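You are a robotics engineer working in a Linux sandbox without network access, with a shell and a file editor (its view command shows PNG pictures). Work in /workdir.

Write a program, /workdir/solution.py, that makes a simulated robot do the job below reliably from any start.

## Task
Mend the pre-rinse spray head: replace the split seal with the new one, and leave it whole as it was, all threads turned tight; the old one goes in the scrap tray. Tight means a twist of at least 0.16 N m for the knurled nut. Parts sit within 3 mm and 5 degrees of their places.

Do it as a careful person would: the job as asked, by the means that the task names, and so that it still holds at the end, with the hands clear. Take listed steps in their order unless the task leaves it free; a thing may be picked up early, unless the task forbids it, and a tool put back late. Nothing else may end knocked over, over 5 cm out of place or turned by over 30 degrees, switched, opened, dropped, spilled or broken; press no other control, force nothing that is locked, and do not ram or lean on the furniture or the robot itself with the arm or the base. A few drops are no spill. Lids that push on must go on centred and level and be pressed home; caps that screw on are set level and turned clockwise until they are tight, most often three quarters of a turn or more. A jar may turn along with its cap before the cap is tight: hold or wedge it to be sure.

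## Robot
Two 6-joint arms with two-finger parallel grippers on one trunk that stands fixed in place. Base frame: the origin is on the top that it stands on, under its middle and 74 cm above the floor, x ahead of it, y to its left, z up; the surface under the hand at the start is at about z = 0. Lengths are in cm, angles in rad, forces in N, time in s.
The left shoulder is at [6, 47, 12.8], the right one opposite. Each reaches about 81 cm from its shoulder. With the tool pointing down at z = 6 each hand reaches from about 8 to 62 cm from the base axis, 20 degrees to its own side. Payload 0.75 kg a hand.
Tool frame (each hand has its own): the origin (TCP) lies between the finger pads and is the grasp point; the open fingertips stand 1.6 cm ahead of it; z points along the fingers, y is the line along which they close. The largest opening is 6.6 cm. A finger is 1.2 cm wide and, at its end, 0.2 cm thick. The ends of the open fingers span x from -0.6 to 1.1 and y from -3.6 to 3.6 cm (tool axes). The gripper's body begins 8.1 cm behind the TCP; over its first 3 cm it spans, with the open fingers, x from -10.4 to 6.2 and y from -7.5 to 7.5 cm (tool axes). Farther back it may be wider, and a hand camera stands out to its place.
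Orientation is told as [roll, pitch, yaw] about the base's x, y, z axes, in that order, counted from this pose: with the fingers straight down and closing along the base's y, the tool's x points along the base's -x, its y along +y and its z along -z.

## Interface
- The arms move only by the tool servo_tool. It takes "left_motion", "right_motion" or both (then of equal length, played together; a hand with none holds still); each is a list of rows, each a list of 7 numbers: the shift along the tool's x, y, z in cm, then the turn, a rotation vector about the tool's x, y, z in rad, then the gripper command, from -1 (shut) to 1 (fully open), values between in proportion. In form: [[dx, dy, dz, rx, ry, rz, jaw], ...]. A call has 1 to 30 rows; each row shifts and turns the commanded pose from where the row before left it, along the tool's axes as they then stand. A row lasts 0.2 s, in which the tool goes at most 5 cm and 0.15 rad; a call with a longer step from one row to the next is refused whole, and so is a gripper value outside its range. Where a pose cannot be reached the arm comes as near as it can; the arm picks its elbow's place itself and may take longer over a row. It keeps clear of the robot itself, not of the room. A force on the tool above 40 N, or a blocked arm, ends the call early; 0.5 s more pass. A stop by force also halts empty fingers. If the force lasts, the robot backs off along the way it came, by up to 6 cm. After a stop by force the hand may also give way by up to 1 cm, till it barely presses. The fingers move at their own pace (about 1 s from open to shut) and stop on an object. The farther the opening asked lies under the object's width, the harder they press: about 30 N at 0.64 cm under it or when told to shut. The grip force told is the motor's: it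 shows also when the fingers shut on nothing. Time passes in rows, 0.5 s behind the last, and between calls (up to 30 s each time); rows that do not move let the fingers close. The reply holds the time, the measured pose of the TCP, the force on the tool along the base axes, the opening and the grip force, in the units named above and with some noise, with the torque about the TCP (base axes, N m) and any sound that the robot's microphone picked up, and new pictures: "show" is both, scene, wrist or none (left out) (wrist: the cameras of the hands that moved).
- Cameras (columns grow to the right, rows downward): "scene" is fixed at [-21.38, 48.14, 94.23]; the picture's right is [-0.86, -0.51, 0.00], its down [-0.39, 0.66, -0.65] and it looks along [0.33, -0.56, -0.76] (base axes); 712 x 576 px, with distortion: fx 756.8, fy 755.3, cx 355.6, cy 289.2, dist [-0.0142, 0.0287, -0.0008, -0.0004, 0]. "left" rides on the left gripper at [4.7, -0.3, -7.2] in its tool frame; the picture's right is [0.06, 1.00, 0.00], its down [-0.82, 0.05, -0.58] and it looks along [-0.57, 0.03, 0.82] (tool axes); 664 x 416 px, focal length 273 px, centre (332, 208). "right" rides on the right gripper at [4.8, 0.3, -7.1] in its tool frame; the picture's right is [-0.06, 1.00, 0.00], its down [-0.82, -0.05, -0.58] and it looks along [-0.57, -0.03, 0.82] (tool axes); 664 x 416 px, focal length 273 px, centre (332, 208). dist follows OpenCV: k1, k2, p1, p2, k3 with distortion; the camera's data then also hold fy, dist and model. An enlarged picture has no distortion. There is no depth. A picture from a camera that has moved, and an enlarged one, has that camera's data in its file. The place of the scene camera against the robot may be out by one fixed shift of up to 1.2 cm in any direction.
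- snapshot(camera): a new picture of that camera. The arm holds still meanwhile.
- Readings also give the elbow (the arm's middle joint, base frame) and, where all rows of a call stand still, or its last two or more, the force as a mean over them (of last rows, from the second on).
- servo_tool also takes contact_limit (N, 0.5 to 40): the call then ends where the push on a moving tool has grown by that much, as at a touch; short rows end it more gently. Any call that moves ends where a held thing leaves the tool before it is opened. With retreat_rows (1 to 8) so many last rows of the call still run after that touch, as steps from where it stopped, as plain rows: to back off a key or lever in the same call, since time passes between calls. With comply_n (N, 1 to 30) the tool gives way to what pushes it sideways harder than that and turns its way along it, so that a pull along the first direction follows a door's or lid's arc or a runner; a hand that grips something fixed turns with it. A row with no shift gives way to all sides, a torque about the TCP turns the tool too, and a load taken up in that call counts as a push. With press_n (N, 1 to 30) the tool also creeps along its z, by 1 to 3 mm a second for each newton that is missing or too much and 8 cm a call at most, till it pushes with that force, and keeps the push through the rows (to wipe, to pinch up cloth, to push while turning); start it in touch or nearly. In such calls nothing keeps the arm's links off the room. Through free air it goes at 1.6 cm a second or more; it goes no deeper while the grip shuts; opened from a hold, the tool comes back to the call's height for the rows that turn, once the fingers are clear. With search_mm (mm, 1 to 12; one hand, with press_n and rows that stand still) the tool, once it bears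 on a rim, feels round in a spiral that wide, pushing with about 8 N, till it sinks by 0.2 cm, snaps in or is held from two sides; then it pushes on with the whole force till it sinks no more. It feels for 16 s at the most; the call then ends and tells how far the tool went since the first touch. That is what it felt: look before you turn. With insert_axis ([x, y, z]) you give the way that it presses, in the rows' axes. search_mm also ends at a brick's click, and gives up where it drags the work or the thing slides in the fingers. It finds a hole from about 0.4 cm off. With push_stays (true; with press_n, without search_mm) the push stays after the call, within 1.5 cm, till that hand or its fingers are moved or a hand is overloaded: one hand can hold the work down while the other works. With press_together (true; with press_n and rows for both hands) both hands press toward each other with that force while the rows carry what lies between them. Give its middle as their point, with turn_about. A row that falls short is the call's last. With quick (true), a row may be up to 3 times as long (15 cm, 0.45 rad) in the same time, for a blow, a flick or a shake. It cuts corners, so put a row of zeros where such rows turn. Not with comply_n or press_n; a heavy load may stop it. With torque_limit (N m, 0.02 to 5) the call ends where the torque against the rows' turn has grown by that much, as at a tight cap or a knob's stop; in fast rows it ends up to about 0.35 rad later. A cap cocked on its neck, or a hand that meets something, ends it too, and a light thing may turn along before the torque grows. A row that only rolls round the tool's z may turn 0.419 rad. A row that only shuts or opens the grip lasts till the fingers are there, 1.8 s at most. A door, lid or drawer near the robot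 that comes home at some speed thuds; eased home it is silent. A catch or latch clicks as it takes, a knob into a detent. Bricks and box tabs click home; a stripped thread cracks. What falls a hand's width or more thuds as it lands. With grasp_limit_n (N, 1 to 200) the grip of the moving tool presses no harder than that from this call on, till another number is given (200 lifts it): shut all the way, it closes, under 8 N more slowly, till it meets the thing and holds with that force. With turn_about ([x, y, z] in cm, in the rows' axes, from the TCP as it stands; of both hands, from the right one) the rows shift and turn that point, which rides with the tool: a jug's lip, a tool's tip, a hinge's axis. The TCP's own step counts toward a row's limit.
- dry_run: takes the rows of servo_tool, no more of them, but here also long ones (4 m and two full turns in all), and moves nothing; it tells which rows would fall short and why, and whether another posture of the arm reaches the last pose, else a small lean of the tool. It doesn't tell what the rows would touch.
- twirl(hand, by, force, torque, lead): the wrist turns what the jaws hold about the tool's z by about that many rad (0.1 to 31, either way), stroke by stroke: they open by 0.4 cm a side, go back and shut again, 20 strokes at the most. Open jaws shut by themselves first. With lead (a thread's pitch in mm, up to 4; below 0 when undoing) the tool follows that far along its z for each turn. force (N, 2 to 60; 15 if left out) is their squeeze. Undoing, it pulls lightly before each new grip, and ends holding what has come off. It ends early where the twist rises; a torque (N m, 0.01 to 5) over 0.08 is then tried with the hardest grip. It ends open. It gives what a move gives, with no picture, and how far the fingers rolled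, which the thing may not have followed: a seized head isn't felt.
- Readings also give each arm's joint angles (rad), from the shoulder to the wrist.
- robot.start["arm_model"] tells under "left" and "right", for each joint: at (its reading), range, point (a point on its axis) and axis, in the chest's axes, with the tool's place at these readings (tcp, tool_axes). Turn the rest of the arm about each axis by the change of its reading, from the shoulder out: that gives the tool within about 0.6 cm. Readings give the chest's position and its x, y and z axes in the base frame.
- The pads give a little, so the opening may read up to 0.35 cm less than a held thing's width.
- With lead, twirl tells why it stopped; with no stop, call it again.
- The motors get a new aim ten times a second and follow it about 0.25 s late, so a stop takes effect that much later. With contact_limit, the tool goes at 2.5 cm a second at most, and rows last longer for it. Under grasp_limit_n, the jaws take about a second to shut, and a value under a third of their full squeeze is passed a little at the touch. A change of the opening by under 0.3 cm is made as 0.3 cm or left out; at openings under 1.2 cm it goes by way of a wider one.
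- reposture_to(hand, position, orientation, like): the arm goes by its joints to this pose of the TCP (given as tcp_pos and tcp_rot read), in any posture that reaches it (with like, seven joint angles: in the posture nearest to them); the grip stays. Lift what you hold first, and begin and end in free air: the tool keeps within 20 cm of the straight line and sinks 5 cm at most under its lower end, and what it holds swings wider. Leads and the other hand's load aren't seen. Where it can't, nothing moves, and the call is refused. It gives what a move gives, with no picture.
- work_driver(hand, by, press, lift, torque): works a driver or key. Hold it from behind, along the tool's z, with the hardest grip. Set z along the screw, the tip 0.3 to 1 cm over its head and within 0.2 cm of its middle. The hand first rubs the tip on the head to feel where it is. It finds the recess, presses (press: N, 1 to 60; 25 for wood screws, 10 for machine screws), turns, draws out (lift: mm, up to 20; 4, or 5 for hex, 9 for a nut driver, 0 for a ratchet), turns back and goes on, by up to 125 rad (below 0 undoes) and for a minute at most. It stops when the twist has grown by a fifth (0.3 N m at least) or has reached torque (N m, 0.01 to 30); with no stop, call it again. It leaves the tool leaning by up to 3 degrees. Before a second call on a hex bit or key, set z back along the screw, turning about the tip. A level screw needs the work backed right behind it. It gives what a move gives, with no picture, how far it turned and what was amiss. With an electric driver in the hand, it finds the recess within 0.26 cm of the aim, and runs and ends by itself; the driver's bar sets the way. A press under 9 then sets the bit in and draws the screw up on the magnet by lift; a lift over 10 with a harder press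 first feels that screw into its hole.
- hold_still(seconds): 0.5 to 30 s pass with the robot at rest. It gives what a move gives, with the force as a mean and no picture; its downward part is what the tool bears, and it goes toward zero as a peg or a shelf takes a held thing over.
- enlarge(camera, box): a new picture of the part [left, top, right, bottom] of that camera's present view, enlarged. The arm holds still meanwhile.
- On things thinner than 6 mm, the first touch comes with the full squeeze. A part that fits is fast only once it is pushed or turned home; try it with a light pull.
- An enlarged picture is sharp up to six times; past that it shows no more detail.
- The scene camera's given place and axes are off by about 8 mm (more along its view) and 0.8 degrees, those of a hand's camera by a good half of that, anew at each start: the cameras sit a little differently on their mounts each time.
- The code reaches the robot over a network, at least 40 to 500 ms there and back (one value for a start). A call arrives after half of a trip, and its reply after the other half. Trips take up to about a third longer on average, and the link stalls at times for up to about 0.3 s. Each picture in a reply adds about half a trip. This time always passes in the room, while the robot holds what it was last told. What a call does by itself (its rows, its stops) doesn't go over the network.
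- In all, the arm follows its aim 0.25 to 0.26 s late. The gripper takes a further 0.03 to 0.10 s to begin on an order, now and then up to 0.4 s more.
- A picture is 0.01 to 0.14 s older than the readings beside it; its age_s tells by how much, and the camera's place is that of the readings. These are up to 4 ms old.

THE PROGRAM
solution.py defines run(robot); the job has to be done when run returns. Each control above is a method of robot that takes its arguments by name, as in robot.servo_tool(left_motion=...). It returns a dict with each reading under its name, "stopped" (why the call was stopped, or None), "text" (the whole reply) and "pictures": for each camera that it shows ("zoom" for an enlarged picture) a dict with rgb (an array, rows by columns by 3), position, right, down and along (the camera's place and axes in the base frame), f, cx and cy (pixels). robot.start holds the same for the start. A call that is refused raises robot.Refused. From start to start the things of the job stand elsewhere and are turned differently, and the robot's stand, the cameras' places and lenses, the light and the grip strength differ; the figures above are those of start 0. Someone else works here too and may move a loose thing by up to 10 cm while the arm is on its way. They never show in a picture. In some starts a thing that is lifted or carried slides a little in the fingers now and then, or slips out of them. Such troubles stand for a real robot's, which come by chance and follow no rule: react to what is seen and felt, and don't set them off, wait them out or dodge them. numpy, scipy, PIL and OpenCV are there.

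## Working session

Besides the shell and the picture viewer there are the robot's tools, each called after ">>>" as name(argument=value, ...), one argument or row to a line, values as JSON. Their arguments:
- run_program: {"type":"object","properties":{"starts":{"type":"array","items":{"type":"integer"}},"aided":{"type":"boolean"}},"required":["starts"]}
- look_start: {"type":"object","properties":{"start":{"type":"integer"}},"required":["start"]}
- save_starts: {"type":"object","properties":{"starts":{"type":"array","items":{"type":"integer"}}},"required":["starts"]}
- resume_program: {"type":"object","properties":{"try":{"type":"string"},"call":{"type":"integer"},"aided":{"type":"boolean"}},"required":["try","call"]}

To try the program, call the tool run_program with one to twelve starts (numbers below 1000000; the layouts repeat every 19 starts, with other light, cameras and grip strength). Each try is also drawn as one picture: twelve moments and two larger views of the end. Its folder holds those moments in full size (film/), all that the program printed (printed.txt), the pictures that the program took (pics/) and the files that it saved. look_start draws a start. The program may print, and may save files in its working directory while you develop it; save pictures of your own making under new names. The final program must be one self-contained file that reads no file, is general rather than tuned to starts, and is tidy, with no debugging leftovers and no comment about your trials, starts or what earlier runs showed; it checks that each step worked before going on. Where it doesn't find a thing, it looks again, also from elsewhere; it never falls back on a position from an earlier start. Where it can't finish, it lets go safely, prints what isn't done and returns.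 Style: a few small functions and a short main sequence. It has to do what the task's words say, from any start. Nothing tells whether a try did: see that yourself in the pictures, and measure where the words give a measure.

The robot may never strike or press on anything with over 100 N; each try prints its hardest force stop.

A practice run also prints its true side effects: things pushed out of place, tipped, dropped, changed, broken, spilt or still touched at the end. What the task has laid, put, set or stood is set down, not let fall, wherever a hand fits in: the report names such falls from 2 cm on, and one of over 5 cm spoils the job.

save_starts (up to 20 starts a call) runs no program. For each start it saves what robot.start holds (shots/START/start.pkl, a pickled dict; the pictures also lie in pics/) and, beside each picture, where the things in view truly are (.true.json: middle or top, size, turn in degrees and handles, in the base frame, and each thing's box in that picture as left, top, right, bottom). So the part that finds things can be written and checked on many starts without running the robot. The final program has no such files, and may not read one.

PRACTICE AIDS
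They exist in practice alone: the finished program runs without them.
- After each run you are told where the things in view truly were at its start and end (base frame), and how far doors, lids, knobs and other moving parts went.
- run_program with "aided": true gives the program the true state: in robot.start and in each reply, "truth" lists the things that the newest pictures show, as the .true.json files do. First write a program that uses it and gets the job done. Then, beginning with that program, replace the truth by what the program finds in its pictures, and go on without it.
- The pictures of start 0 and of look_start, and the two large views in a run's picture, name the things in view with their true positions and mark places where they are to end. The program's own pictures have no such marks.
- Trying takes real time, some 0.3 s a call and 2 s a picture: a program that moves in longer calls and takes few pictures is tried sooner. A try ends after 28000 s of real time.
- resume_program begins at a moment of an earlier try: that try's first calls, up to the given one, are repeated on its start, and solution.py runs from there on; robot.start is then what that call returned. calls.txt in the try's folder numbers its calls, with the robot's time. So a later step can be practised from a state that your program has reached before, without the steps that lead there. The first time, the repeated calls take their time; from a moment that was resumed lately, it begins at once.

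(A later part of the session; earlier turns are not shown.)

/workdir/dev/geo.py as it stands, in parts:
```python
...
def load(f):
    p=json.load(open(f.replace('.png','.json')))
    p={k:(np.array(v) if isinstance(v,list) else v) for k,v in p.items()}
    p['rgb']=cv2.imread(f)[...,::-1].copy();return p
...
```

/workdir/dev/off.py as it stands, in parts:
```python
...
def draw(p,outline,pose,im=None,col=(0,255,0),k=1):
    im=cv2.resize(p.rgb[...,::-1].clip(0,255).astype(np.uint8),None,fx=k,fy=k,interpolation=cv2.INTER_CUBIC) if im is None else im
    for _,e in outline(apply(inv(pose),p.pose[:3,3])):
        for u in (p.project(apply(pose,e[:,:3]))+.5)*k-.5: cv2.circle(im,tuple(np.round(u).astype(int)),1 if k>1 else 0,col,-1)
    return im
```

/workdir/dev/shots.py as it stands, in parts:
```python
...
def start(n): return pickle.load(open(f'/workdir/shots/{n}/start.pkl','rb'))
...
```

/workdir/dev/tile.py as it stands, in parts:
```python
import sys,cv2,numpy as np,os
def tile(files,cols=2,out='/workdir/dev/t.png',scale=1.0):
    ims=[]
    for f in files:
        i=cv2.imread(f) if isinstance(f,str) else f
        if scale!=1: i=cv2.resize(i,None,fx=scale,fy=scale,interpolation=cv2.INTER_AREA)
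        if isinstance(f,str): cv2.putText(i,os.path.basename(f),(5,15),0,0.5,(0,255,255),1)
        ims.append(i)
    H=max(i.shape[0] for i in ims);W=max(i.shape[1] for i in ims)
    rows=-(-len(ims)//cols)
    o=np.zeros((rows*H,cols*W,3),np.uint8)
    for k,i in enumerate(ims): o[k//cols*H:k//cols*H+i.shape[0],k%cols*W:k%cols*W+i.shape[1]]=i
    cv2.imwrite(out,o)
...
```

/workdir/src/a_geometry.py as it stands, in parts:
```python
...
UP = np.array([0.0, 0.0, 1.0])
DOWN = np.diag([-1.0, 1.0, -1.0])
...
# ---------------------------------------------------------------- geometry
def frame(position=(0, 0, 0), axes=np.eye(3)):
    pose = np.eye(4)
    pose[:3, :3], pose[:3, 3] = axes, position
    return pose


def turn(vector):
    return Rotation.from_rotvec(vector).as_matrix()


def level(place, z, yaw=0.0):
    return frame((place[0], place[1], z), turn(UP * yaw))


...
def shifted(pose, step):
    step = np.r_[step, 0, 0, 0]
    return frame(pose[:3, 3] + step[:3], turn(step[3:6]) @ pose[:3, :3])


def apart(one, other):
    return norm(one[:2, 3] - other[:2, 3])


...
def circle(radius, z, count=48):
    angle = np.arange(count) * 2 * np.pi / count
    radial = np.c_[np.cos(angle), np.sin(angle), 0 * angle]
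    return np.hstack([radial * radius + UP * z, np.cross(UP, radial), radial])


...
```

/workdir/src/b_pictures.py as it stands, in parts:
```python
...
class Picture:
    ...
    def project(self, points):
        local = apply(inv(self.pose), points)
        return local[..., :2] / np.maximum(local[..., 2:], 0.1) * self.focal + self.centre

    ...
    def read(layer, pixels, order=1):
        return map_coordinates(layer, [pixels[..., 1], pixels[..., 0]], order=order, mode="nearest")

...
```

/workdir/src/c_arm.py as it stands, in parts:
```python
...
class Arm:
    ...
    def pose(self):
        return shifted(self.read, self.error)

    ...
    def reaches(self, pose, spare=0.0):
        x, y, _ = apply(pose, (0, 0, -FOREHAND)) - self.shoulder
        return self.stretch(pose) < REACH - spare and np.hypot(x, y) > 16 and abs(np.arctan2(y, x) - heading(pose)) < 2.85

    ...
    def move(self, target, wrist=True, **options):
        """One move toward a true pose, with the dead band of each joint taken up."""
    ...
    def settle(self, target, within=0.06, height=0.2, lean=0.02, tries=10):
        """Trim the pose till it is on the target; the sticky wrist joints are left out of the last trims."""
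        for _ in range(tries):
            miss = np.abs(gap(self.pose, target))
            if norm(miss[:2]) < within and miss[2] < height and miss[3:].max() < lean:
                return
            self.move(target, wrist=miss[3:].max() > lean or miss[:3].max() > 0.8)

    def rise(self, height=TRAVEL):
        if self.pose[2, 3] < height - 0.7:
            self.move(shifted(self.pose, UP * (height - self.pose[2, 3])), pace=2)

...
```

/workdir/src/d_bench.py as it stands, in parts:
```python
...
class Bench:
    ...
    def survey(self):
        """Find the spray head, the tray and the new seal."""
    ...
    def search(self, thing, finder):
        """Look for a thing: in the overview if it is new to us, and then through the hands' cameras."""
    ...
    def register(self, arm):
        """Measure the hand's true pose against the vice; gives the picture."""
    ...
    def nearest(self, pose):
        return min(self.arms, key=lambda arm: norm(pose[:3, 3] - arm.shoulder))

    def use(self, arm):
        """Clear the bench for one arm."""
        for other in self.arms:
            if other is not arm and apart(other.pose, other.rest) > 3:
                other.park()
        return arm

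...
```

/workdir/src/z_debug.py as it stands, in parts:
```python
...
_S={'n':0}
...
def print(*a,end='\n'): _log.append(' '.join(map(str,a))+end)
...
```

>>> run_program(
  starts=[19,20,21,22,23,24,25,26,27,28],
  aided=true,
)

```text
start 19: the program ran to its end; ended at 959 s after 738 calls; force stops 0; side effects: none; picture: runs/036_start19/film.png
truly, at the start (base frame, cm): new seal middle [6.5, -14.9, 0.5], turned -117.0 degrees; spray face middle [17.5, -8.0, 8.4], turned -90.0 degrees; bumper ring middle [17.5, -8.0, 7.7], turned -90.0 degrees; knurled nut middle [17.5, -8.0, 9.9], turned -90.0 degrees; spray scrap top [15.1, 6.8, 0.4], turned -110.0 degrees; tap spares box middle [56.5, -54.0, 5.0], turned -95.0 degrees; leaflet middle [53.6, -8.1, 13.3], turned -86.0 degrees
truly, at the end (base frame, cm): spray face middle [17.5, -8.1, 8.4], turned -93.0 degrees; bumper ring middle [17.5, -8.0, 7.7], turned -88.0 degrees; knurled nut middle [17.5, -8.0, 9.9], turned 99.0 degrees; split seal middle [15.1, 7.0, 0.9], turned -136.0 degrees; spray scrap top [15.2, 6.8, 0.4], turned -110.0 degrees; tap spares box middle [56.5, -54.0, 5.0], turned -95.0 degrees
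The spray head is mended.

start 20: the program ran to its end; ended at 903 s after 739 calls; force stops 0; side effects: none; picture: runs/036_start20/film.png
truly, at the start (base frame, cm): new seal middle [10.2, -14.7, 0.5], turned 115.0 degrees; spray face middle [12.5, 7.0, 8.4], turned -90.0 degrees; bumper ring middle [12.5, 7.0, 7.7], turned -90.0 degrees; knurled nut middle [12.5, 7.0, 9.9], turned -90.0 degrees; spray scrap top [3.6, 24.9, 0.4], turned -74.0 degrees; tap spares box middle [51.5, -39.0, 5.0], turned -95.0 degrees; leaflet middle [45.2, 11.0, 13.3], turned -106.0 degrees; scrap tray middle [3.6, 24.9, 1.3], turned -74.0 degrees
truly, at the end (base frame, cm): spray face middle [12.5, 7.0, 8.4], turned -108.0 degrees; bumper ring middle [12.5, 7.0, 7.7], turned -94.0 degrees; knurled nut middle [12.5, 7.0, 9.9], turned 95.0 degrees; split seal middle [3.4, 24.8, 0.9], turned -79.0 degrees; spray scrap top [3.6, 24.9, 0.4], turned -74.0 degrees; tap spares box middle [51.5, -39.0, 5.0], turned -95.0 degrees; scrap tray middle [3.6, 24.9, 1.3], turned -74.0 degrees; leaflet middle [45.2, 11.0, 13.3], turned -106.0 degrees
Again, since it slipped out of the fingers.
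The spray head is mended.

start 21: the program ran to its end; ended at 1138 s after 732 calls; force stops 0; side effects: none; picture: runs/036_start21/film.png
truly, at the start (base frame, cm): new seal middle [14.7, -24.7, 0.5], turned 139.0 degrees; spray face middle [12.5, -8.0, 8.4], turned -90.0 degrees; bumper ring middle [12.5, -8.0, 7.7], turned -90.0 degrees; knurled nut middle [12.5, -8.0, 9.9], turned -90.0 degrees; spray scrap top [16.7, 8.6, 0.4], turned -112.0 degrees; tap spares box middle [51.5, -54.0, 5.0], turned -95.0 degrees; leaflet middle [41.0, 2.0, 13.3], turned -94.0 degrees
truly, at the end (base frame, cm): spray face middle [12.4, -8.0, 8.4], turned -92.0 degrees; bumper ring middle [12.5, -8.0, 7.7], turned -91.0 degrees; knurled nut middle [12.5, -8.0, 9.9], turned 104.0 degrees; split seal middle [16.6, 8.9, 0.9], turned -103.0 degrees; spray scrap top [16.7, 8.8, 0.4], turned -112.0 degrees; tap spares box middle [51.5, -54.0, 5.0], turned -95.0 degrees
The spray head is mended.

start 22: the program ran to its end; ended at 1591 s after 1055 calls; force stops 0; side effects: none; picture: runs/036_start22/film.png
truly, at the start (base frame, cm): new seal middle [25.4, -6.5, 0.5], turned 41.0 degrees; spray face middle [17.5, -3.0, 8.4], turned -90.0 degrees; bumper ring middle [17.5, -3.0, 7.7], turned -90.0 degrees; knurled nut middle [17.5, -3.0, 9.9], turned -90.0 degrees; spray scrap top [13.7, 11.6, 0.4], turned -74.0 degrees; leaflet middle [46.2, -8.4, 13.3], turned -75.0 degrees; scrap tray middle [13.7, 11.6, 1.3], turned -74.0 degrees
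truly, at the end (base frame, cm): spray face middle [17.5, -3.0, 8.4], turned -94.0 degrees; bumper ring middle [17.5, -3.0, 7.7], turned -88.0 degrees; knurled nut middle [17.5, -3.0, 9.9], turned 81.0 degrees; split seal middle [13.7, 11.6, 0.9], turned -76.0 degrees; spray scrap top [13.8, 11.6, 0.4], turned -74.0 degrees; tap spares box middle [56.5, -49.0, 5.0], turned -95.0 degrees
Again, since the spray face wasn't where it was last seen.
The spray head is mended.

start 23: the program ran to its end; ended at 981 s after 759 calls; force stops 0; side effects: none; picture: runs/036_start23/film.png
truly, at the start (base frame, cm): new seal middle [30.7, -15.0, 0.5], turned 177.0 degrees; spray face middle [22.5, 7.0, 8.4], turned -90.0 degrees; bumper ring middle [22.5, 7.0, 7.7], turned -90.0 degrees; knurled nut middle [22.5, 7.0, 9.9], turned -90.0 degrees; spray scrap top [27.4, 20.9, 0.4], turned -109.0 degrees; scrap tray middle [27.4, 20.9, 1.3], turned -109.0 degrees; leaflet middle [55.2, -4.3, 13.3], turned -99.0 degrees; tap spares box middle [61.5, -39.0, 5.0], turned -95.0 degrees
truly, at the end (base frame, cm): spray face middle [22.4, 7.0, 8.4], turned -91.0 degrees; bumper ring middle [22.5, 7.0, 7.7], turned -91.0 degrees; knurled nut middle [22.5, 7.0, 10.1], turned -42.0 degrees; split seal middle [27.4, 20.9, 0.9], turned -90.0 degrees; spray scrap top [27.5, 20.8, 0.4], turned -109.0 degrees; scrap tray middle [27.5, 20.8, 1.3], turned -109.0 degrees; tap spares box middle [61.5, -39.0, 5.0], turned -95.0 degrees
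Stopped, since the nut doesn't come tight. Not done: tighten the nut, check the

start 24: the program ran to its end; ended at 1022 s after 753 calls; force stops 0; side effects: none; picture: runs/036_start24/film.png
truly, at the start (base frame, cm): new seal middle [11.9, -28.9, 0.5], turned 62.0 degrees; spray face middle [12.5, -8.0, 8.4], turned -90.0 degrees; bumper ring middle [12.5, -8.0, 7.7], turned -90.0 degrees; knurled nut middle [12.5, -8.0, 9.9], turned -90.0 degrees; spray scrap top [15.2, 8.3, 0.4], turned -104.0 degrees; tap spares box middle [51.5, -54.0, 5.0], turned -95.0 degrees
truly, at the end (base frame, cm): spray face middle [12.4, -7.9, 8.4], turned -90.0 degrees; bumper ring middle [12.5, -8.0, 7.7], turned -88.0 degrees; knurled nut middle [12.5, -8.0, 9.9], turned 101.0 degrees; split seal middle [14.9, 8.3, 0.9], turned -81.0 degrees; spray scrap top [15.2, 8.3, 0.4], turned -105.0 degrees; tap spares box middle [51.5, -54.0, 5.0], turned -95.0 degrees
Again, since it caught above its seat.
Again, since it slipped out of the fingers.
The spray head is mended.

start 25: the program ran to its end; ended at 769 s after 666 calls; force stops 0; side effects: none; picture: runs/036_start25/film.png
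truly, at the start (base frame, cm): new seal middle [5.5, -11.7, 0.5], turned 90.0 degrees; spray face middle [12.5, 2.0, 8.4], turned -90.0 degrees; bumper ring middle [12.5, 2.0, 7.7], turned -90.0 degrees; knurled nut middle [12.5, 2.0, 9.9], turned -90.0 degrees; spray scrap top [6.4, 22.8, 0.4], turned -96.0 degrees; tap spares box middle [51.5, -44.0, 5.0], turned -95.0 degrees
truly, at the end (base frame, cm): spray face middle [12.5, 2.0, 8.4], turned -92.0 degrees; bumper ring middle [12.5, 2.0, 7.7], turned -95.0 degrees; knurled nut middle [12.5, 2.0, 9.9], turned 105.0 degrees; split seal middle [6.7, 22.5, 0.9], turned -89.0 degrees; spray scrap top [6.4, 22.8, 0.4], turned -96.0 degrees; tap spares box middle [51.5, -44.0, 5.0], turned -95.0 degrees; scrap tray middle [6.4, 22.8, 1.3], turned -96.0 degrees
The spray head is mended.

start 26: the program ran to its end; ended at 1304 s after 969 calls; force stops 0; side effects: none; picture: runs/036_start26/film.png
truly, at the start (base frame, cm): new seal middle [10.6, -21.4, 0.5], turned -161.0 degrees; spray face middle [22.5, 2.0, 8.4], turned -90.0 degrees; bumper ring middle [22.5, 2.0, 7.7], turned -90.0 degrees; knurled nut middle [22.5, 2.0, 9.9], turned -90.0 degrees; spray scrap top [14.6, 22.5, 0.4], turned -87.0 degrees; leaflet middle [57.9, -2.9, 13.3], turned -96.0 degrees; scrap tray middle [14.6, 22.5, 1.3], turned -87.0 degrees
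truly, at the end (base frame, cm): spray face middle [22.5, 2.0, 8.4], turned -96.0 degrees; bumper ring middle [22.5, 2.0, 7.7], turned -93.0 degrees; knurled nut middle [21.1, 1.9, 10.3], turned -77.0 degrees; split seal middle [14.4, 22.4, 0.9], turned -94.0 degrees; spray scrap top [14.6, 22.5, 0.4], turned -87.0 degrees; scrap tray middle [14.6, 22.5, 1.3], turned -87.0 degrees; tap spares box middle [61.5, -44.0, 5.0], turned -95.0 degrees
Again, since it slipped out of the fingers.
Again, since the knurled nut wasn't where it was last seen.
Stopped, since the same step went amiss again and again. Not done: fit the nut,

start 27: the program ran to its end; ended at 1037 s after 784 calls; force stops 0; side effects: none; picture: runs/036_start27/film.png
truly, at the start (base frame, cm): new seal middle [29.5, -17.4, 0.5], turned 41.0 degrees; spray face middle [27.5, -8.0, 8.4], turned -90.0 degrees; bumper ring middle [27.5, -8.0, 7.7], turned -90.0 degrees; knurled nut middle [27.5, -8.0, 9.9], turned -90.0 degrees; spray scrap top [35.7, 22.9, 0.4], turned -97.0 degrees; scrap tray middle [35.7, 22.9, 1.3], turned -97.0 degrees; leaflet middle [66.7, 0.0, 13.3], turned -93.0 degrees
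truly, at the end (base frame, cm): spray face middle [27.5, -8.0, 8.4], turned -89.0 degrees; bumper ring middle [27.5, -8.0, 7.7], turned -89.0 degrees; knurled nut middle [27.5, -8.0, 9.9], turned 45.0 degrees; split seal middle [35.6, 22.9, 0.9], turned -101.0 degrees; spray scrap top [35.8, 22.8, 0.4], turned -97.0 degrees; scrap tray middle [35.8, 22.8, 1.3], turned -97.0 degrees
The spray head is mended.

start 28: the program ran to its end; ended at 953 s after 740 calls; force stops 0; side effects: none; picture: runs/036_start28/film.png
truly, at the start (base frame, cm): new seal middle [30.3, -14.0, 0.5], turned 179.0 degrees; spray face middle [27.5, -3.0, 8.4], turned -90.0 degrees; bumper ring middle [27.5, -3.0, 7.7], turned -90.0 degrees; knurled nut middle [27.5, -3.0, 9.9], turned -90.0 degrees; spray scrap top [18.2, 11.6, 0.4], turned -53.0 degrees; leaflet middle [58.4, 5.7, 13.3], turned -102.0 degrees; scrap tray middle [18.2, 11.6, 1.3], turned -53.0 degrees
truly, at the end (base frame, cm): spray face middle [27.5, -3.1, 8.4], turned -93.0 degrees; bumper ring middle [27.5, -3.0, 7.7], turned -90.0 degrees; knurled nut middle [27.5, -3.0, 9.9], turned 31.0 degrees; split seal middle [18.0, 12.3, 0.9], turned -79.0 degrees; spray scrap top [18.2, 12.5, 0.4], turned -53.0 degrees
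The spray head is mended.
```

```bash
cd /workdir && dev/tr 20 9 3 1 170; echo =======; dev/pr 23 900 | tail -8; echo ======; dev/tr 24 14 3 2 170; echo =====; dev/tr 26 14 4 1 170; for s in 27 28 21; do dev/pr $s 600 | tail -5 | grep -v "reg\|fitted"; done
```

```text
   fitted new seal True 1.0 [-0.05  0.05 -0.11  0.09 -2.34 -0.  ]
  find left spray face [392 493s]
   sight spray face True 0.45 [20.22 -2.54] err [ 0.01 -0.03  0.25  0.43  2.53  1.36] z 16.3  true [20.1, -2.1, 0.5] tilt 0
  pick left spray face [396 497s]
   grasp [-0.26  0.  ]
   sight spray face True 1.0 [20.09 -2.59] err [ 0.01 -0.03  0.23  0.37  2.68  1.36] z 6.9  true [20.1, -2.1, 0.5] tilt 0
   sight spray face True 1.0 [20.08 -2.59] err [ 0.01 -0.03  0.26  0.36  2.77  1.36] z 3.0  true [20.1, -2.1, 0.5] tilt 0
   creep False [0.   0.08 0.08] F [-4.3, 14.7, 0.7]
   shut 4.43 28.9
Again, since it slipped out of the fingers.
  find left spray face [414 517s]
   SOUND [415 519s] ['thud']
   sight spray face True 0.67 [21.36 -2.6 ] err [ 0.01 -0.03  0.22  0.35  2.83  1.36] z 15.8  true [21.3, -2.1, 0.5] tilt 0
=======
   creep True [-0.01 -0.04 -0.03] F [-6.0, 10.7, -0.4]
  find left knurled nut [600 768s]
   reg 0.9 err [-0.01  0.02  0.05 -5.16  0.63  1.15] z 16.0
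   reg 0.91 err [-0.01 -0.06 -0.   -4.86  0.68  1.38] z 13.9
   fitted knurled nut True 1.0 [-0.08  0.01  0.62 -0.74  0.99 -0.  ]
   reg 0.9 err [ 0.02 -0.01  0.06 -4.9   0.62  1.21] z 16.1
   reg 0.88 err [ 0.01 -0.05  0.02 -4.98  0.67  1.3 ] z 13.9
(0.51) 0.02 (0.47) 0.03 (0.37) 0.07 (0.38) 0.09 (0.35) 0.04 (0.27) 0.08 (0.19) 0.11 (0.07) 0.04 (0.06) 0.05 (0.01) (0.18) 0.05 0.04 0.08 0.04 0.04 -0.00 0.04 0.03 0.02 0.04 0.05 0.05 0.01 0.01 0.05 0.08 0.05 0.07 0.04 0.10 (0.17) 0.04 0.05 0.02 0.05 0.04 0.03 0.06 0.04 0.07 0.01 0.03 0.06 0.03 0.08 0.01 0.05 0.06 0.04 0.04 0.04 (0.15) 0.05 0.10 0.10 0.08 0.05 0.05 0.03 0.05 0.01 0.04 0.04 0.09 0.08 0.06 0.05 0.03 0.07 0.03 0.09 0.06 Stopped, since the nut doesn't come tight. Not done: tighten the nut, check the work.
======
   sight new seal True 1.0 [ 11.14 -28.62] err [-0.02 -0.12 -0.33 -0.05 -6.22  5.39] z 15.9  true [11.9, -28.9, 0.5] tilt 0
  pick right new seal [350 431s]
   grasp [1.56 0.  ]
   sight new seal True 1.0 [ 11.2  -29.33] err [-0.02 -0.12 -0.17 -0.62 -6.13  5.43] z 7.3  true [11.9, -28.9, 0.5] tilt 0
   sight new seal True 0.98 [ 11.34 -29.34] err [-0.02 -0.12 -0.12 -1.33 -5.84  5.47] z 3.0  true [11.9, -28.9, 0.5] tilt 0
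   creep False [0.03 0.05 0.02] F [-0.9, -5.7, 2.1]
   shut 1.74 30.9
  fit_on right new seal [368 451s]
   held new seal 0.98 [ 0.17 -0.    1.86] [7.12 0.49] w 1.74 bel [12.34 -8.66 14.6 ]  true [12.7, -7.9, 14.7] tilt 4
   held new seal 1.0 [ 0.18 -0.01  1.83] [7.23 1.31] w 1.74 bel [12.18 -8.81 11.24]  true [12.5, -8.3, 11.0] tilt 4
   held new seal 0.98 [ 0.11 -0.01  1.75] [6.79 2.01] w 3.43 bel [12.25 -8.88  9.03]  true [12.5, -8.4, 8.8] tilt 4
   creep True [-0.11 -0.33  0.98] F [-2.5, -10.0, -1.3]
   press 8 {'search_mm': 3} [12.31 -8.93  9.64] [-7.6, 0.4, 11.3] None
   press 8 {'search_mm': 3} [11.95 -8.91  9.6 ] [-2.5, 15.9, 13.0] None
Again, since it caught above its seat.
  fit_on right new seal [400 515s]
   held new seal 0.98 [ 0.17 -0.01  2.02] [8.71 1.73] w 1.73 bel [12.43 -8.77 14.92]  true [12.9, -8.0, 14.9] tilt 12
   held new seal 1.0 [ 0.09 -0.01  2.1 ] [13.24  1.7 ] w 1.72 bel [12.25 -8.89 11.19]  true [12.5, -8.4, 10.9] tilt 4
   held new seal 1.0 [0.16 0.02 2.02] [ 9.78 -0.1 ] w 3.36 bel [12.34 -8.78  9.23]  true [12.6, -8.5, 8.7] tilt 4
   creep True [-0.05 -0.23  1.15] F [-3.2, -8.4, 0.1]
   press 8 {'search_mm': 3} [12.4  -8.81 10.04] [-7.6, 12.1, 18.2] None
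   press 8 {'search_mm': 3} [12.07 -8.85 10.  ] [3.6, 11.3, 12.9] None
Again, since it caught above its seat.
  lay_down right new seal [420 567s]
   place [ 12.25 -23.8    0.  ]
   STOP
=====
  find left knurled nut [496 550s]
   sight knurled nut True 1.0 [23.87 16.54] err [ 0.01 -0.04  0.61  1.03 -0.06  1.62] z 16.5  true [23.8, 16.9, 1.1] tilt 0
  pick left knurled nut [500 554s]
   sight knurled nut True 1.0 [23.77 16.62] err [ 0.01 -0.04  0.51  1.04 -0.05  1.62] z 7.8  true [23.8, 16.9, 1.1] tilt 0
   sight knurled nut True 1.0 [23.72 16.65] err [ 0.01 -0.04  0.33  1.03  0.13  1.62] z 4.0  true [23.8, 16.9, 1.1] tilt 0
   creep False [-0.01 -0.03  0.04] F [-6.6, 9.0, -0.6]
   shut 2.38 32.8
   STOP
     [513 565s] left 1 rows [-0.05 -0.01  0.35 -0.01  0.   -0.  ] jaw 0.25 -> [24.0, 16.63, 2.75] F [-5.6, 7.5, 0.6] w 4.1 
     [514 566s] left 1 rows [-0.02  0.06  0.35 -0.01  0.01 -0.  ] jaw 0.25 -> [24.0, 16.66, 2.31] F [-6.6, 9.0, -0.6] w 4.1 
     [515 567s] left 2 rows [0. 0. 0. 0. 0. 0.] jaw -1.00 -> [24.08, 16.7, 2.25] F [-5.9, 10.2, -0.5] w 2.38 
     [516 568s] left 3 rows [-0.1  -0.2  -2.42  0.02 -0.01  0.  ] jaw -1.00 -> [24.01, 16.71, 3.6] F [1.1, -0.2, -6.6] w 2.38 
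     [517 571s] left 7 rows [ -0.26  -0.42 -12.07   0.    -0.    -0.  ] jaw -1.00 -> [24.5, 16.22, 15.61] F [1.0, -1.9, 1.9] w 0.0 stopped in row 7 (left hand): the held 
   SOUND [517 571s] ['thud']
Again, since it slipped out of the fingers.
  find left knurled nut [518 573s]
   sight knurled nut True 0.8 [24.54 27.91] err [ 0.01 -0.04  0.62  0.97  0.15  1.62] z 16.2  true [24.7, 28.6, 1.1] tilt 180
  pick left knurled nut [520 575s]
   sight knurled nut True 0.86 [24.72 28.3 ] err [ 0.01 -0.04  1.16  0.93 -0.09  1.63] z 9.0  true [24.7, 28.6, 1.1] tilt 180
The spray head is mended.
The spray head is mended.
The spray head is mended.
```

```bash
cd /workdir && for s in 19 20 21 22 24 25 27 28; do echo -n "$s: "; grep -B1 "^ tight" runs/036_start$s/log.txt | head -1 | rev | cut -c1-210 | rev; done; tail -5 runs/036_start19/printed.txt
```

```text
19: 20: 21: 22: 24: 25: 27: 28: The spray head is mended.bash: rev: command not found
bash: rev: command not found
bash: rev: command not found
bash: rev: command not found
bash: rev: command not found
bash: rev: command not found
bash: rev: command not found
bash: rev: command not found
bash: rev: command not found
bash: rev: command not found
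bash: rev: command not found
bash: rev: command not found
bash: rev: command not found
bash: rev: command not found
bash: rev: command not found
bash: rev: command not found
```

```bash
cd /workdir && for s in 19 20 21 22 24 25 27 28; do echo -n "$s: "; grep -B1 "^ tight" runs/036_start$s/log.txt | head -1 | tail -c 220; done
```

```text
19: (0.51) -0.01 (0.43) 0.06 (0.38) 0.02 (0.31) 0.05 (0.29) 0.07 (0.26) 0.05 (0.22) -0.02 (0.15) -0.00 (0.07) 0.02 (0.09) 0.07 (0.04) -0.00 (0.01) 0.09 (-0.04) 0.08 (-0.16) 0.08 (-0.17) (-0.06) 0.17 0.22 0.29 0.38 0.40 
20: 52) 0.04 (0.43) 0.08 (0.39) 0.04 (0.34) -0.01 (0.24) 0.06 (0.21) -0.00 (0.24) 0.05 (0.13) 0.02 (0.10) 0.04 (-0.00) 0.01 (-0.01) 0.02 (-0.04) 0.07 (-0.04) 0.02 (-0.18) -0.00 (-0.16) (-0.12) 0.23 0.19 0.18 0.16 0.30 0.33 
21: (0.57) 0.04 (0.49) 0.01 (0.47) 0.04 (0.39) 0.04 (0.33) 0.04 (0.28) 0.00 (0.26) 0.08 (0.23) 0.08 (0.18) 0.03 (0.05) 0.03 (0.08) 0.07 (0.04) 0.03 (-0.04) 0.03 (-0.07) 0.08 (-0.08) (-0.06) 0.26 0.28 0.31 
22: ) 0.06 (0.38) 0.02 (0.33) 0.04 (0.30) 0.07 (0.27) 0.11 (0.23) 0.03 (0.16) 0.06 (0.13) 0.01 (0.09) -0.00 (0.05) 0.07 (0.00) 0.01 (0.01) 0.04 (-0.05) 0.07 (-0.09) (-0.07) 0.14 0.13 0.24 0.23 0.27 0.28 0.31 0.28 0.32 0.30 
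24: (0.52) 0.03 (0.46) 0.02 (0.35) 0.02 (0.34) 0.03 (0.26) 0.04 (0.20) 0.00 (0.22) 0.06 (0.12) 0.05 (0.11) 0.03 (0.04) 0.03 (-0.03) 0.02 (-0.09) 0.09 (-0.11) 0.02 (-0.19) 0.02 (-0.19) (-0.07) 0.24 0.23 0.27 0.33 
25: (0.49) 0.01 (0.47) 0.03 (0.36) 0.03 (0.31) 0.04 (0.31) 0.06 (0.20) 0.09 (0.20) 0.06 (0.14) 0.01 (0.10) 0.03 (0.06) 0.03 (0.02) 0.06 (-0.03) 0.05 (-0.03) 0.01 (-0.14) 0.02 (-0.14) (-0.10) 0.13 0.27 0.29 
27: ) 0.04 (0.32) 0.07 (0.30) 0.01 (0.25) 0.07 (0.22) 0.06 (0.10) -0.02 (0.11) 0.07 (0.07) 0.07 (0.02) 0.02 (-0.06) 0.02 (-0.10) 0.03 (-0.21) 0.03 (-0.17) (-0.07) 0.16 0.20 0.20 0.22 0.21 0.22 0.24 0.25 0.26 0.27 0.36 0.37 
28: 5) 0.04 (0.45) 0.06 (0.36) 0.06 (0.34) 0.03 (0.31) 0.01 (0.27) 0.03 (0.20) 0.06 (0.16) 0.04 (0.11) 0.08 (0.05) 0.04 (-0.02) 0.04 (-0.04) 0.04 (-0.10) 0.10 (-0.15) 0.19 (-0.15) (-0.07) 0.24 0.23 0.12 0.16 0.19 0.29 0.36 
```

```bash
cd /workdir && cat > dev/h1.py <<'E'
import re,glob,sys,numpy as np
np.set_printoptions(precision=2,suppress=True,linewidth=200)
HEAD=[(17.5,-8),(12.5,7),(12.5,-8),(17.5,-3),(22.5,7),(12.5,-8),(12.5,2),(22.5,2),(27.5,-8),(27.5,-3),(22.5,-13),(12.5,-3),(27.5,-13),(32.5,-8),(22.5,2),(17.5,-8),(22.5,2),(12.5,7),(22.5,-13)]
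v=lambda s:np.array(s.replace(',',' ').split(),float)
for f in sorted(sum((glob.glob(f'runs/{r}_start*/log.txt') for r in sys.argv[1:]),[])):
    n=int(re.search(r'start(\d+)',f)[1]);L=open(f).read().split('\n');H=np.array(HEAD[n%19])
    hb=v(re.search(r'survey \[.*?\] \[(.*?)\]','\n'.join(L))[1]);on=False;o=f'{n:3d} '
    for a,b in zip(L,L[1:]):
        if a.startswith('  fit_on'): on=True
        elif re.match(r'  \w',a): on=False
        m=re.match(r' +held (\w+) .*bel \[(.*?)\] +true \[(.*?)\] tilt (\d+)',a)
        if on and m and 'creep' in b:
            e=(v(m[3])[:2]-H)-(v(m[2])[:2]-hb);o+=f'| {m[1][:4]} {e[0]:5.2f} {e[1]:5.2f} z{v(m[3])[2]-v(m[2])[2]:5.2f} t{m[4]} '
    print(o)
E
python3 dev/h1.py 033 034 036
```

```text
  1 | new  0.08 -0.06 z-0.07 t4 | spra  0.06 -0.02 z 0.04 t1 | bump  0.01 -0.06 z 0.14 t1 | knur -0.09 -0.08 z 0.21 t1 
 13 
  3 | new  0.09 -0.07 z-0.03 t3 | spra  0.11 -0.03 z 0.04 t0 | bump  0.14 -0.07 z 0.03 t1 | knur  0.04 -0.04 z 0.19 t1 
  6 | new  0.12  0.01 z-0.02 t3 | spra  0.17 -0.02 z-0.08 t1 | bump -0.02 -0.03 z 0.12 t0 | knur  0.05  0.00 z 0.16 t1 
  8 
  9 
 13 | new  0.08 -0.01 z 0.06 t3 | spra -0.02  0.02 z-0.02 t0 | bump  0.05 -0.05 z 0.02 t1 | knur  0.04 -0.06 z 0.18 t1 
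 14 
 15 | new  0.14  0.05 z-0.10 t3 | spra  0.03  0.07 z-0.05 t1 
 16 | new  0.13 -0.02 z 0.09 t4 | spra  0.03  0.01 z-0.02 t1 | bump  0.03 -0.02 z 0.08 t2 | knur  0.04  0.00 z 0.13 t0 
 17 | new  0.12  0.05 z 0.02 t3 | spra  0.03  0.01 z 0.04 t1 | bump  0.10  0.08 z-0.01 t1 
  8 
  9 | new  0.10 -0.03 z 0.01 t3 | spra  0.04  0.04 z-0.03 t1 | bump  0.06 -0.04 z 0.03 t1 | knur  0.00 -0.04 z 0.16 t1 
 19 | new  0.03 -0.04 z 0.05 t4 | spra  0.06 -0.03 z-0.02 t1 | bump  0.03 -0.03 z 0.04 t1 | knur  0.03 -0.03 z 0.13 t1 
 20 | new  0.13 -0.13 z-0.11 t4 | spra  0.14 -0.02 z 0.00 t1 | bump  0.06 -0.04 z 0.17 t1 | knur  0.06 -0.10 z 0.22 t1 
 21 | new  0.04 -0.14 z 0.00 t3 | spra  0.06 -0.06 z-0.02 t1 | bump  0.11 -0.11 z-0.03 t1 | knur -0.01 -0.06 z 0.11 t1 
 22 | new  0.17 -0.12 z 0.03 t4 | spra  0.03 -0.06 z 0.02 t0 | bump -0.02 -0.06 z 0.07 t1 | knur  0.00 -0.09 z 0.14 t1 
 23 | new  0.19 -0.11 z 0.00 t4 | spra  0.06 -0.07 z 0.00 t1 | bump -0.01 -0.06 z-0.01 t1 | knur  0.05  0.02 z 0.08 t1 
 24 | new  0.00 -0.32 z-0.23 t4 | new  0.01 -0.52 z-0.53 t4 | spra  0.09 -0.12 z-0.17 t1 | bump  0.11 -0.19 z-0.15 t1 | knur  0.05 -0.15 z 0.11 t1 
 25 | new  0.07  0.02 z 0.10 t4 | spra  0.05  0.01 z-0.02 t1 | bump  0.08 -0.03 z 0.16 t1 | knur -0.04 -0.01 z 0.13 t1 
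 26 | new -0.03 -0.06 z-0.12 t3 | spra  0.09  0.00 z 0.01 t1 | bump  0.10  0.01 z 0.05 t0 | knur -0.08 -0.08 z 1.00 t174 
 27 | new  0.14 -0.05 z-0.05 t4 | spra  0.05 -0.01 z-0.02 t1 | bump  0.12 -0.05 z 0.05 t1 | knur -0.01  0.04 z 0.19 t1 
 28 | new  0.12 -0.05 z 0.05 t4 | spra  0.09 -0.04 z 0.03 t1 | bump  0.11 -0.04 z-0.01 t1 | knur -0.07  0.04 z 0.23 t1 
```

```bash
cd /workdir && dev/pr 24 100 | grep "^   reg\|^  [a-z]\|survey" | awk '/reg/{printf "%s", substr($0,7) " |"; next}{print ""; printf "%s", $0}' | cut -c1-260 | grep "reg\|err" | head -24
```

```text
 0.98 err [ 2.36  2.11 -0.1   0.13 -6.5   3.72] z 19.9 | 0.93 err [ 2.35  2.   -0.34 -0.26 -6.59  4.21] z 15.8 | 0.92 err [ 0.    0.02 -0.35 -0.33 -6.6   4.18] z 15.8 | 0.94 err [ 0.01 -0.01 -0.35 -0.27 -6.57  4.32] z 15.8 | 0.98 err [-0.26 -0.91 -0.1   0.29 -
survey [21 29s] [12.25 -8.8 ] 0.7 tray [14.73  7.36] seal [ 11.98 -29.97] 0.95 err [-0.01 -0.04 -0.32  0.01 -6.68  4.28] z 16.0 | 0.93 err [ 0.01 -0.12 -0.38  0.07 -6.5   4.68] z 14.1 | 0.95 err [ 0.04 -0.1  -0.41  0.19 -6.58  4.32] z 15.9 | 0.94 err [ 0.01 -0
  pick right knurled nut [131 197s] 0.94 err [ 0.   -0.12 -0.41  0.04 -6.51  4.76] z 13.7 |
  find right bumper ring [162 228s] 0.93 err [ 0.03 -0.06 -0.36 -0.06 -6.57  4.39] z 15.3 | 0.93 err [ 0.03 -0.11 -0.4  -0.01 -6.52  4.67] z 14.3 |
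  pick right bumper ring [167 234s] 0.94 err [-0.01 -0.15 -0.38  0.16 -6.38  5.14] z 11.5 |
  find right spray face [209 275s] 0.95 err [ 0.03 -0.06 -0.36 -0.15 -6.62  4.34] z 15.6 | 0.95 err [ 0.01 -0.1  -0.37 -0.07 -6.47  4.6 ] z 14.2 |
  pick right spray face [214 281s] 0.92 err [-0.02 -0.12 -0.37  0.11 -6.23  5.24] z 10.9 |
  find right split seal [256 322s] 0.92 err [ 0.04 -0.1  -0.37  0.09 -6.59  4.43] z 15.8 | 0.94 err [ 0.02 -0.07 -0.38 -0.06 -6.45  4.57] z 14.1 |
  pick right split seal [261 328s] 0.87 err [-0.02 -0.12 -0.4  -0.03 -6.21  5.39] z 10.0 |
  find right new seal [422 570s] 0.94 err [ 0.04 -0.12 -0.41  0.11 -6.64  4.4 ] z 15.8 | 0.93 err [-0.03 -0.11 -0.39 -0.03 -6.56  4.7 ] z 13.7 |
  pick right new seal [427 576s] 0.87 err [-0.06 -0.12 -0.38 -0.08 -6.22  5.18] z 10.2 |
  find right new seal [443 591s] 0.95 err [ 0.01 -0.03 -0.36 -0.1  -6.58  4.19] z 16.3 | 0.95 err [ 0.01 -0.09 -0.36  0.05 -6.52  4.65] z 14.3 |
  find right spray face [485 654s] 0.95 err [ 0.02 -0.1  -0.42 -0.03 -6.64  4.31] z 15.8 | 0.96 err [ 0.02 -0.12 -0.4  -0.   -6.57  4.58] z 14.3 |
  find right bumper ring [539 738s] 0.94 err [ 0.01 -0.07 -0.43 -0.11 -6.64  4.27] z 16.0 | 0.94 err [ 0.   -0.07 -0.39 -0.12 -6.51  4.64] z 13.9 | 0.95 err [ 0.03 -0.07 -0.4  -0.11 -6.59  4.23] z 16.1 | 0.92 err [ 0.02 -0.07 -0.4  -0.18 -6.47  4.65] z 13.9 |
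  find right knurled nut [605 806s] 0.93 err [ 0.01 -0.04 -0.41 -0.08 -6.57  4.23] z 16.1 | 0.94 err [ 0.02 -0.05 -0.38 -0.06 -6.5   4.69] z 13.8 | 0.93 err [ 0.01 -0.1  -0.39  0.06 -6.56  4.41] z 15.6 | 0.93 err [ 0.03 -0.12 -0.4   0.02 -6.54  4.67] z 14.3 |
  find left split seal [735 993s] 0.94 err [ 0.04 -0.07 -0.37 -0.05 -6.56  4.29] z 16.1 | 0.93 err [ 0.01 -0.08 -0.36 -0.04 -6.48  4.68] z 14.0 | 0.95 err [ 0.01 -0.08 -0.36 -0.08 -6.45  4.67] z 14.0 |
```

```bash
cd /workdir && cat > dev/f1.py <<'E'
from dev.off import *
import pickle,sys,zlib,json,glob,os
things={t.name:t for t in (nut,ring,face,old,new,tray)}
_idx={}
def index(run):
    if run not in _idx:
        _idx[run]={}
        for j in glob.glob(f'/workdir/runs/{run}/pics/*.json'):
            if 'true' in j: continue
            d=json.load(open(j));_idx[run].setdefault(tuple(np.round(d['position'],2)),[]).append((j,d))
    return _idx[run]
def finds(run):
    L=pickle.load(open(f'/workdir/runs/{run}/finds.pkl','rb'))
    for f in L: f['run']=run
    return L
def pic(f):
    c=index(f['run'])[tuple(np.round(f['raw'],2))]
    j,d=min(c,key=lambda e:abs(int(os.path.basename(e[0]).split('_')[0])-f['n']))
    d=dict(d,rgb=cv2.imread(j[:-4]+'png')[...,::-1]);p=Picture(d);p.raw=d['rgb']
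    p.pose=f['pose'];p.free=np.frombuffer(zlib.decompress(f['free']),np.uint8).reshape(p.free.shape).copy();return p
def crop(p,at,half,im=None,size=200):
    im=p.raw[...,::-1] if im is None else im;k=im.shape[1]/p.raw.shape[1]
    u=(p.project(np.array(at,float))+.5)*k-.5;r=half*p.focal[0]/norm(np.array(at)-p.pose[:3,3])*k
    M=np.array([[size/2/r,0,size/2-u[0]*size/2/r],[0,size/2/r,size/2-u[1]*size/2/r]])
    return cv2.warpAffine(np.ascontiguousarray(im),M,(size,size),flags=cv2.INTER_CUBIC)
def sheet(ims,cols,labels=None,out='/workdir/dev/t.png'):
    ims=[i.copy() for i in ims]
    for i,l in zip(ims,labels or []): cv2.putText(i,l,(2,12),0,0.42,(0,255,255),1,cv2.LINE_AA)
    ims+=[ims[0]*0]*(-len(ims)%cols)
    cv2.imwrite(out,np.vstack([np.hstack(ims[k:k+cols]) for k in range(0,len(ims),cols)]))
E
cat > dev/f3.py <<'E'
from dev.f1 import *
ims=[];lab=[]
for s in range(19,29):
    F=[f for f in finds(f'036_start{s}') if f['name']=='spray face' and f['args'][0][2,3]==0 and f['truth']]
    for f in (F[:4]+F[-1:])[:5]:
        p=pic(f);c=np.array(f['truth'][0]['centre']);ims.append(crop(p,c,4.5,size=150));lab.append(f"{s} z{p.pose[2,3]:.0f} {f['result'] is not None}")
sheet(ims,10,lab)
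E
python3 -m dev.f3
```

```text
(no output)
```

View /workdir/dev/t.png

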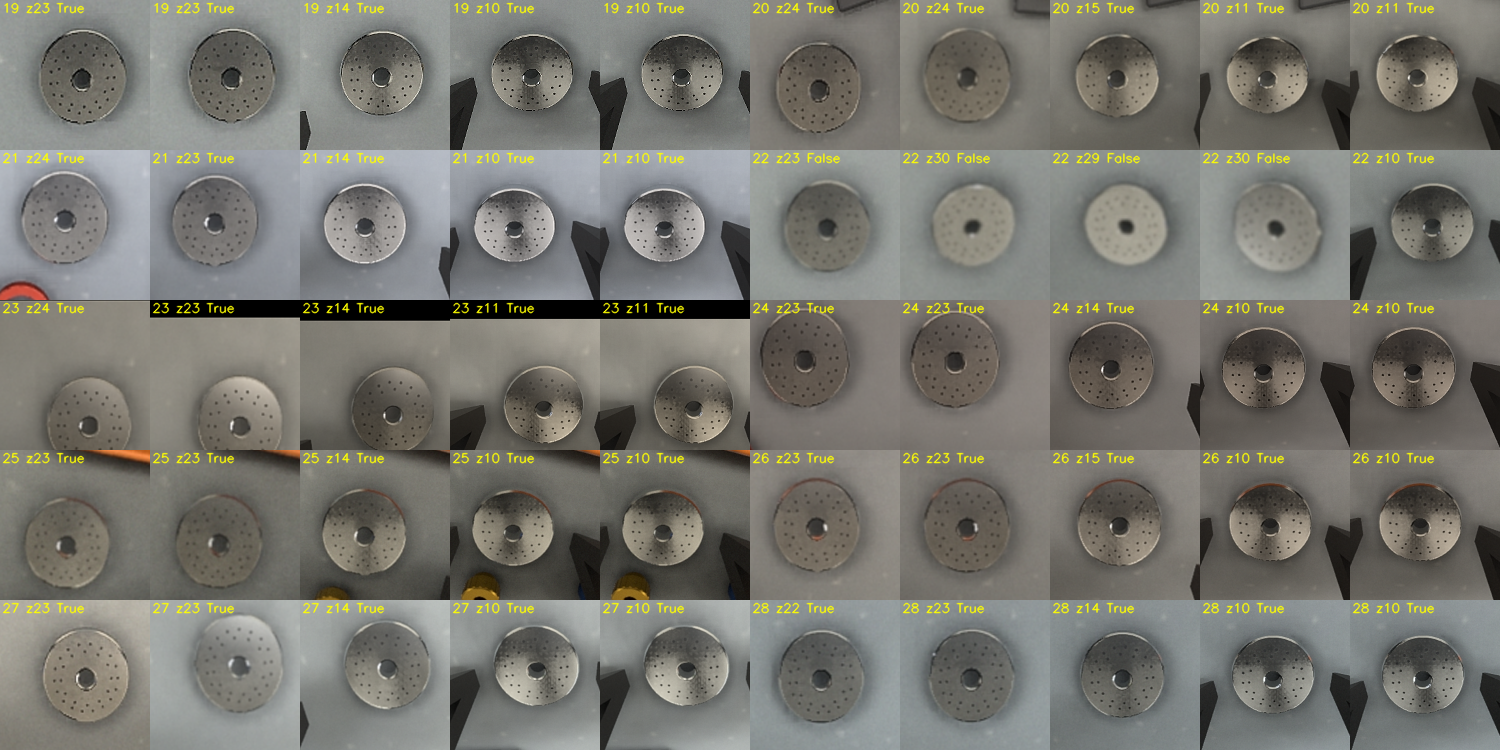

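```bash
cd /workdir && cat > dev/f3.py <<'E'
from dev.f1 import *
ims=[];lab=[]
for s in (24,22,25):
    F=[f for f in finds(f'036_start{s}') if f['args'][1]==0.8 and f['truth']]
    H=[f for f in finds(f'036_start{s}') if f['args'][1]==0.4][0]['args'][0]
    F=[f for f in F if apart(f['args'][0],H)<1.2]
    F=[f for f in F if f['name']=='new seal'][:3]+[f for f in F if f['name']=='spray face'][-2:]+[f for f in F if 'nut' in f['name']][-1:]
    for f in F:
        p=pic(f);c=f['args'][0][:3,3]
        im=draw(p,lambda e:[(0,circle(1.0,7.8)),(0,circle(0.45,10.2,16))],level(H[:3,3],0),k=2)
        ims.append(crop(p,c+(0.5,0,0),4,im,size=290));lab.append(f"{s} z{c[2]:.1f}")
sheet(ims,6,lab)
E
python3 -m dev.f3
```

```text
(no output)
```

View /workdir/dev/t.png

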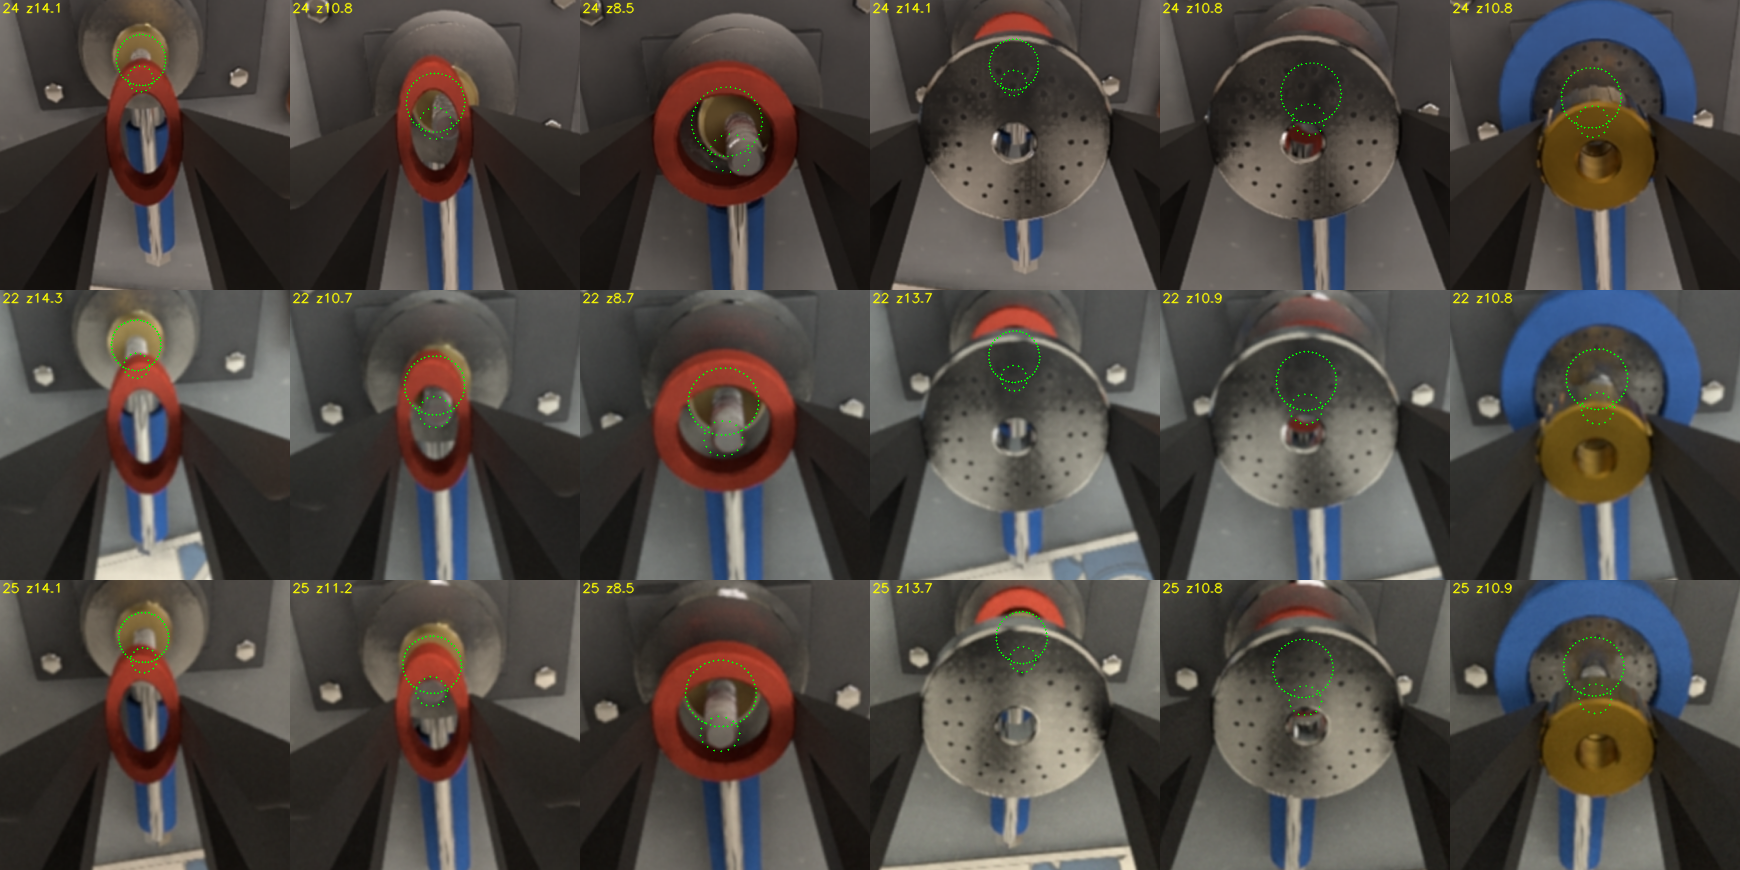

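```bash
cd /workdir && cat > dev/e1.py <<'E'
def trial(robot):
    b=Bench(robot);b.survey();a=b.use(b.nearest(b.head.pose));out=[];_S['quiet']=1
    H=b.head.pose
    def go(dx,dy,z,yaw,lean):
        t=H@level((dx,dy),z,yaw)@frame(axes=DOWN@turn([0,lean,0]))
        if not a.reaches(t): return
        try:
            a.rise(17);a.move(shifted(t,UP*max(0,17-z)));a.settle(t,0.5,0.5,0.05,3);a.doubt=0.05;b.register(a);b.register(a)
            out.append(dict(q=a.reply[a.side+'_joint angles'],read=a.read,true=a.pose,arg=(dx,dy,z,yaw,lean),m=max(_S['ms'])))
        except Retry as e: print('fail',dx,dy,z,yaw,lean,e)
    for arg in [(0,0,16,0,0),(0,0,14,0,0),(0,0,14,0,.12),(0,0,14,0,-.12),(0,0,15,0,.3),(0,0,15,0,-.3),(0,0,15,1.3,0),(0,0,15,-1.3,0),
        (0,0,17,0,.55),(2,0,17,0,-.55),(0,0,17,1.4,.55),(0,0,17,1.4,-.55),(0,0,17,-1.4,.55),(0,0,17,-1.4,-.55),(0,10,16,0,0),(0,-10,16,0,0),(5,-10,14,0,0),(5,10,14,0,0),(0,0,22,0,0),(0,0,16,0,0)]: go(*arg)
    _pk.dump((out,a.model,robot.start['chest position']),open('errs.pkl','wb'));a.rise(22);print(len(out))
E
dev/mk dev/e1.py
```

```text
1153 solution.py
```

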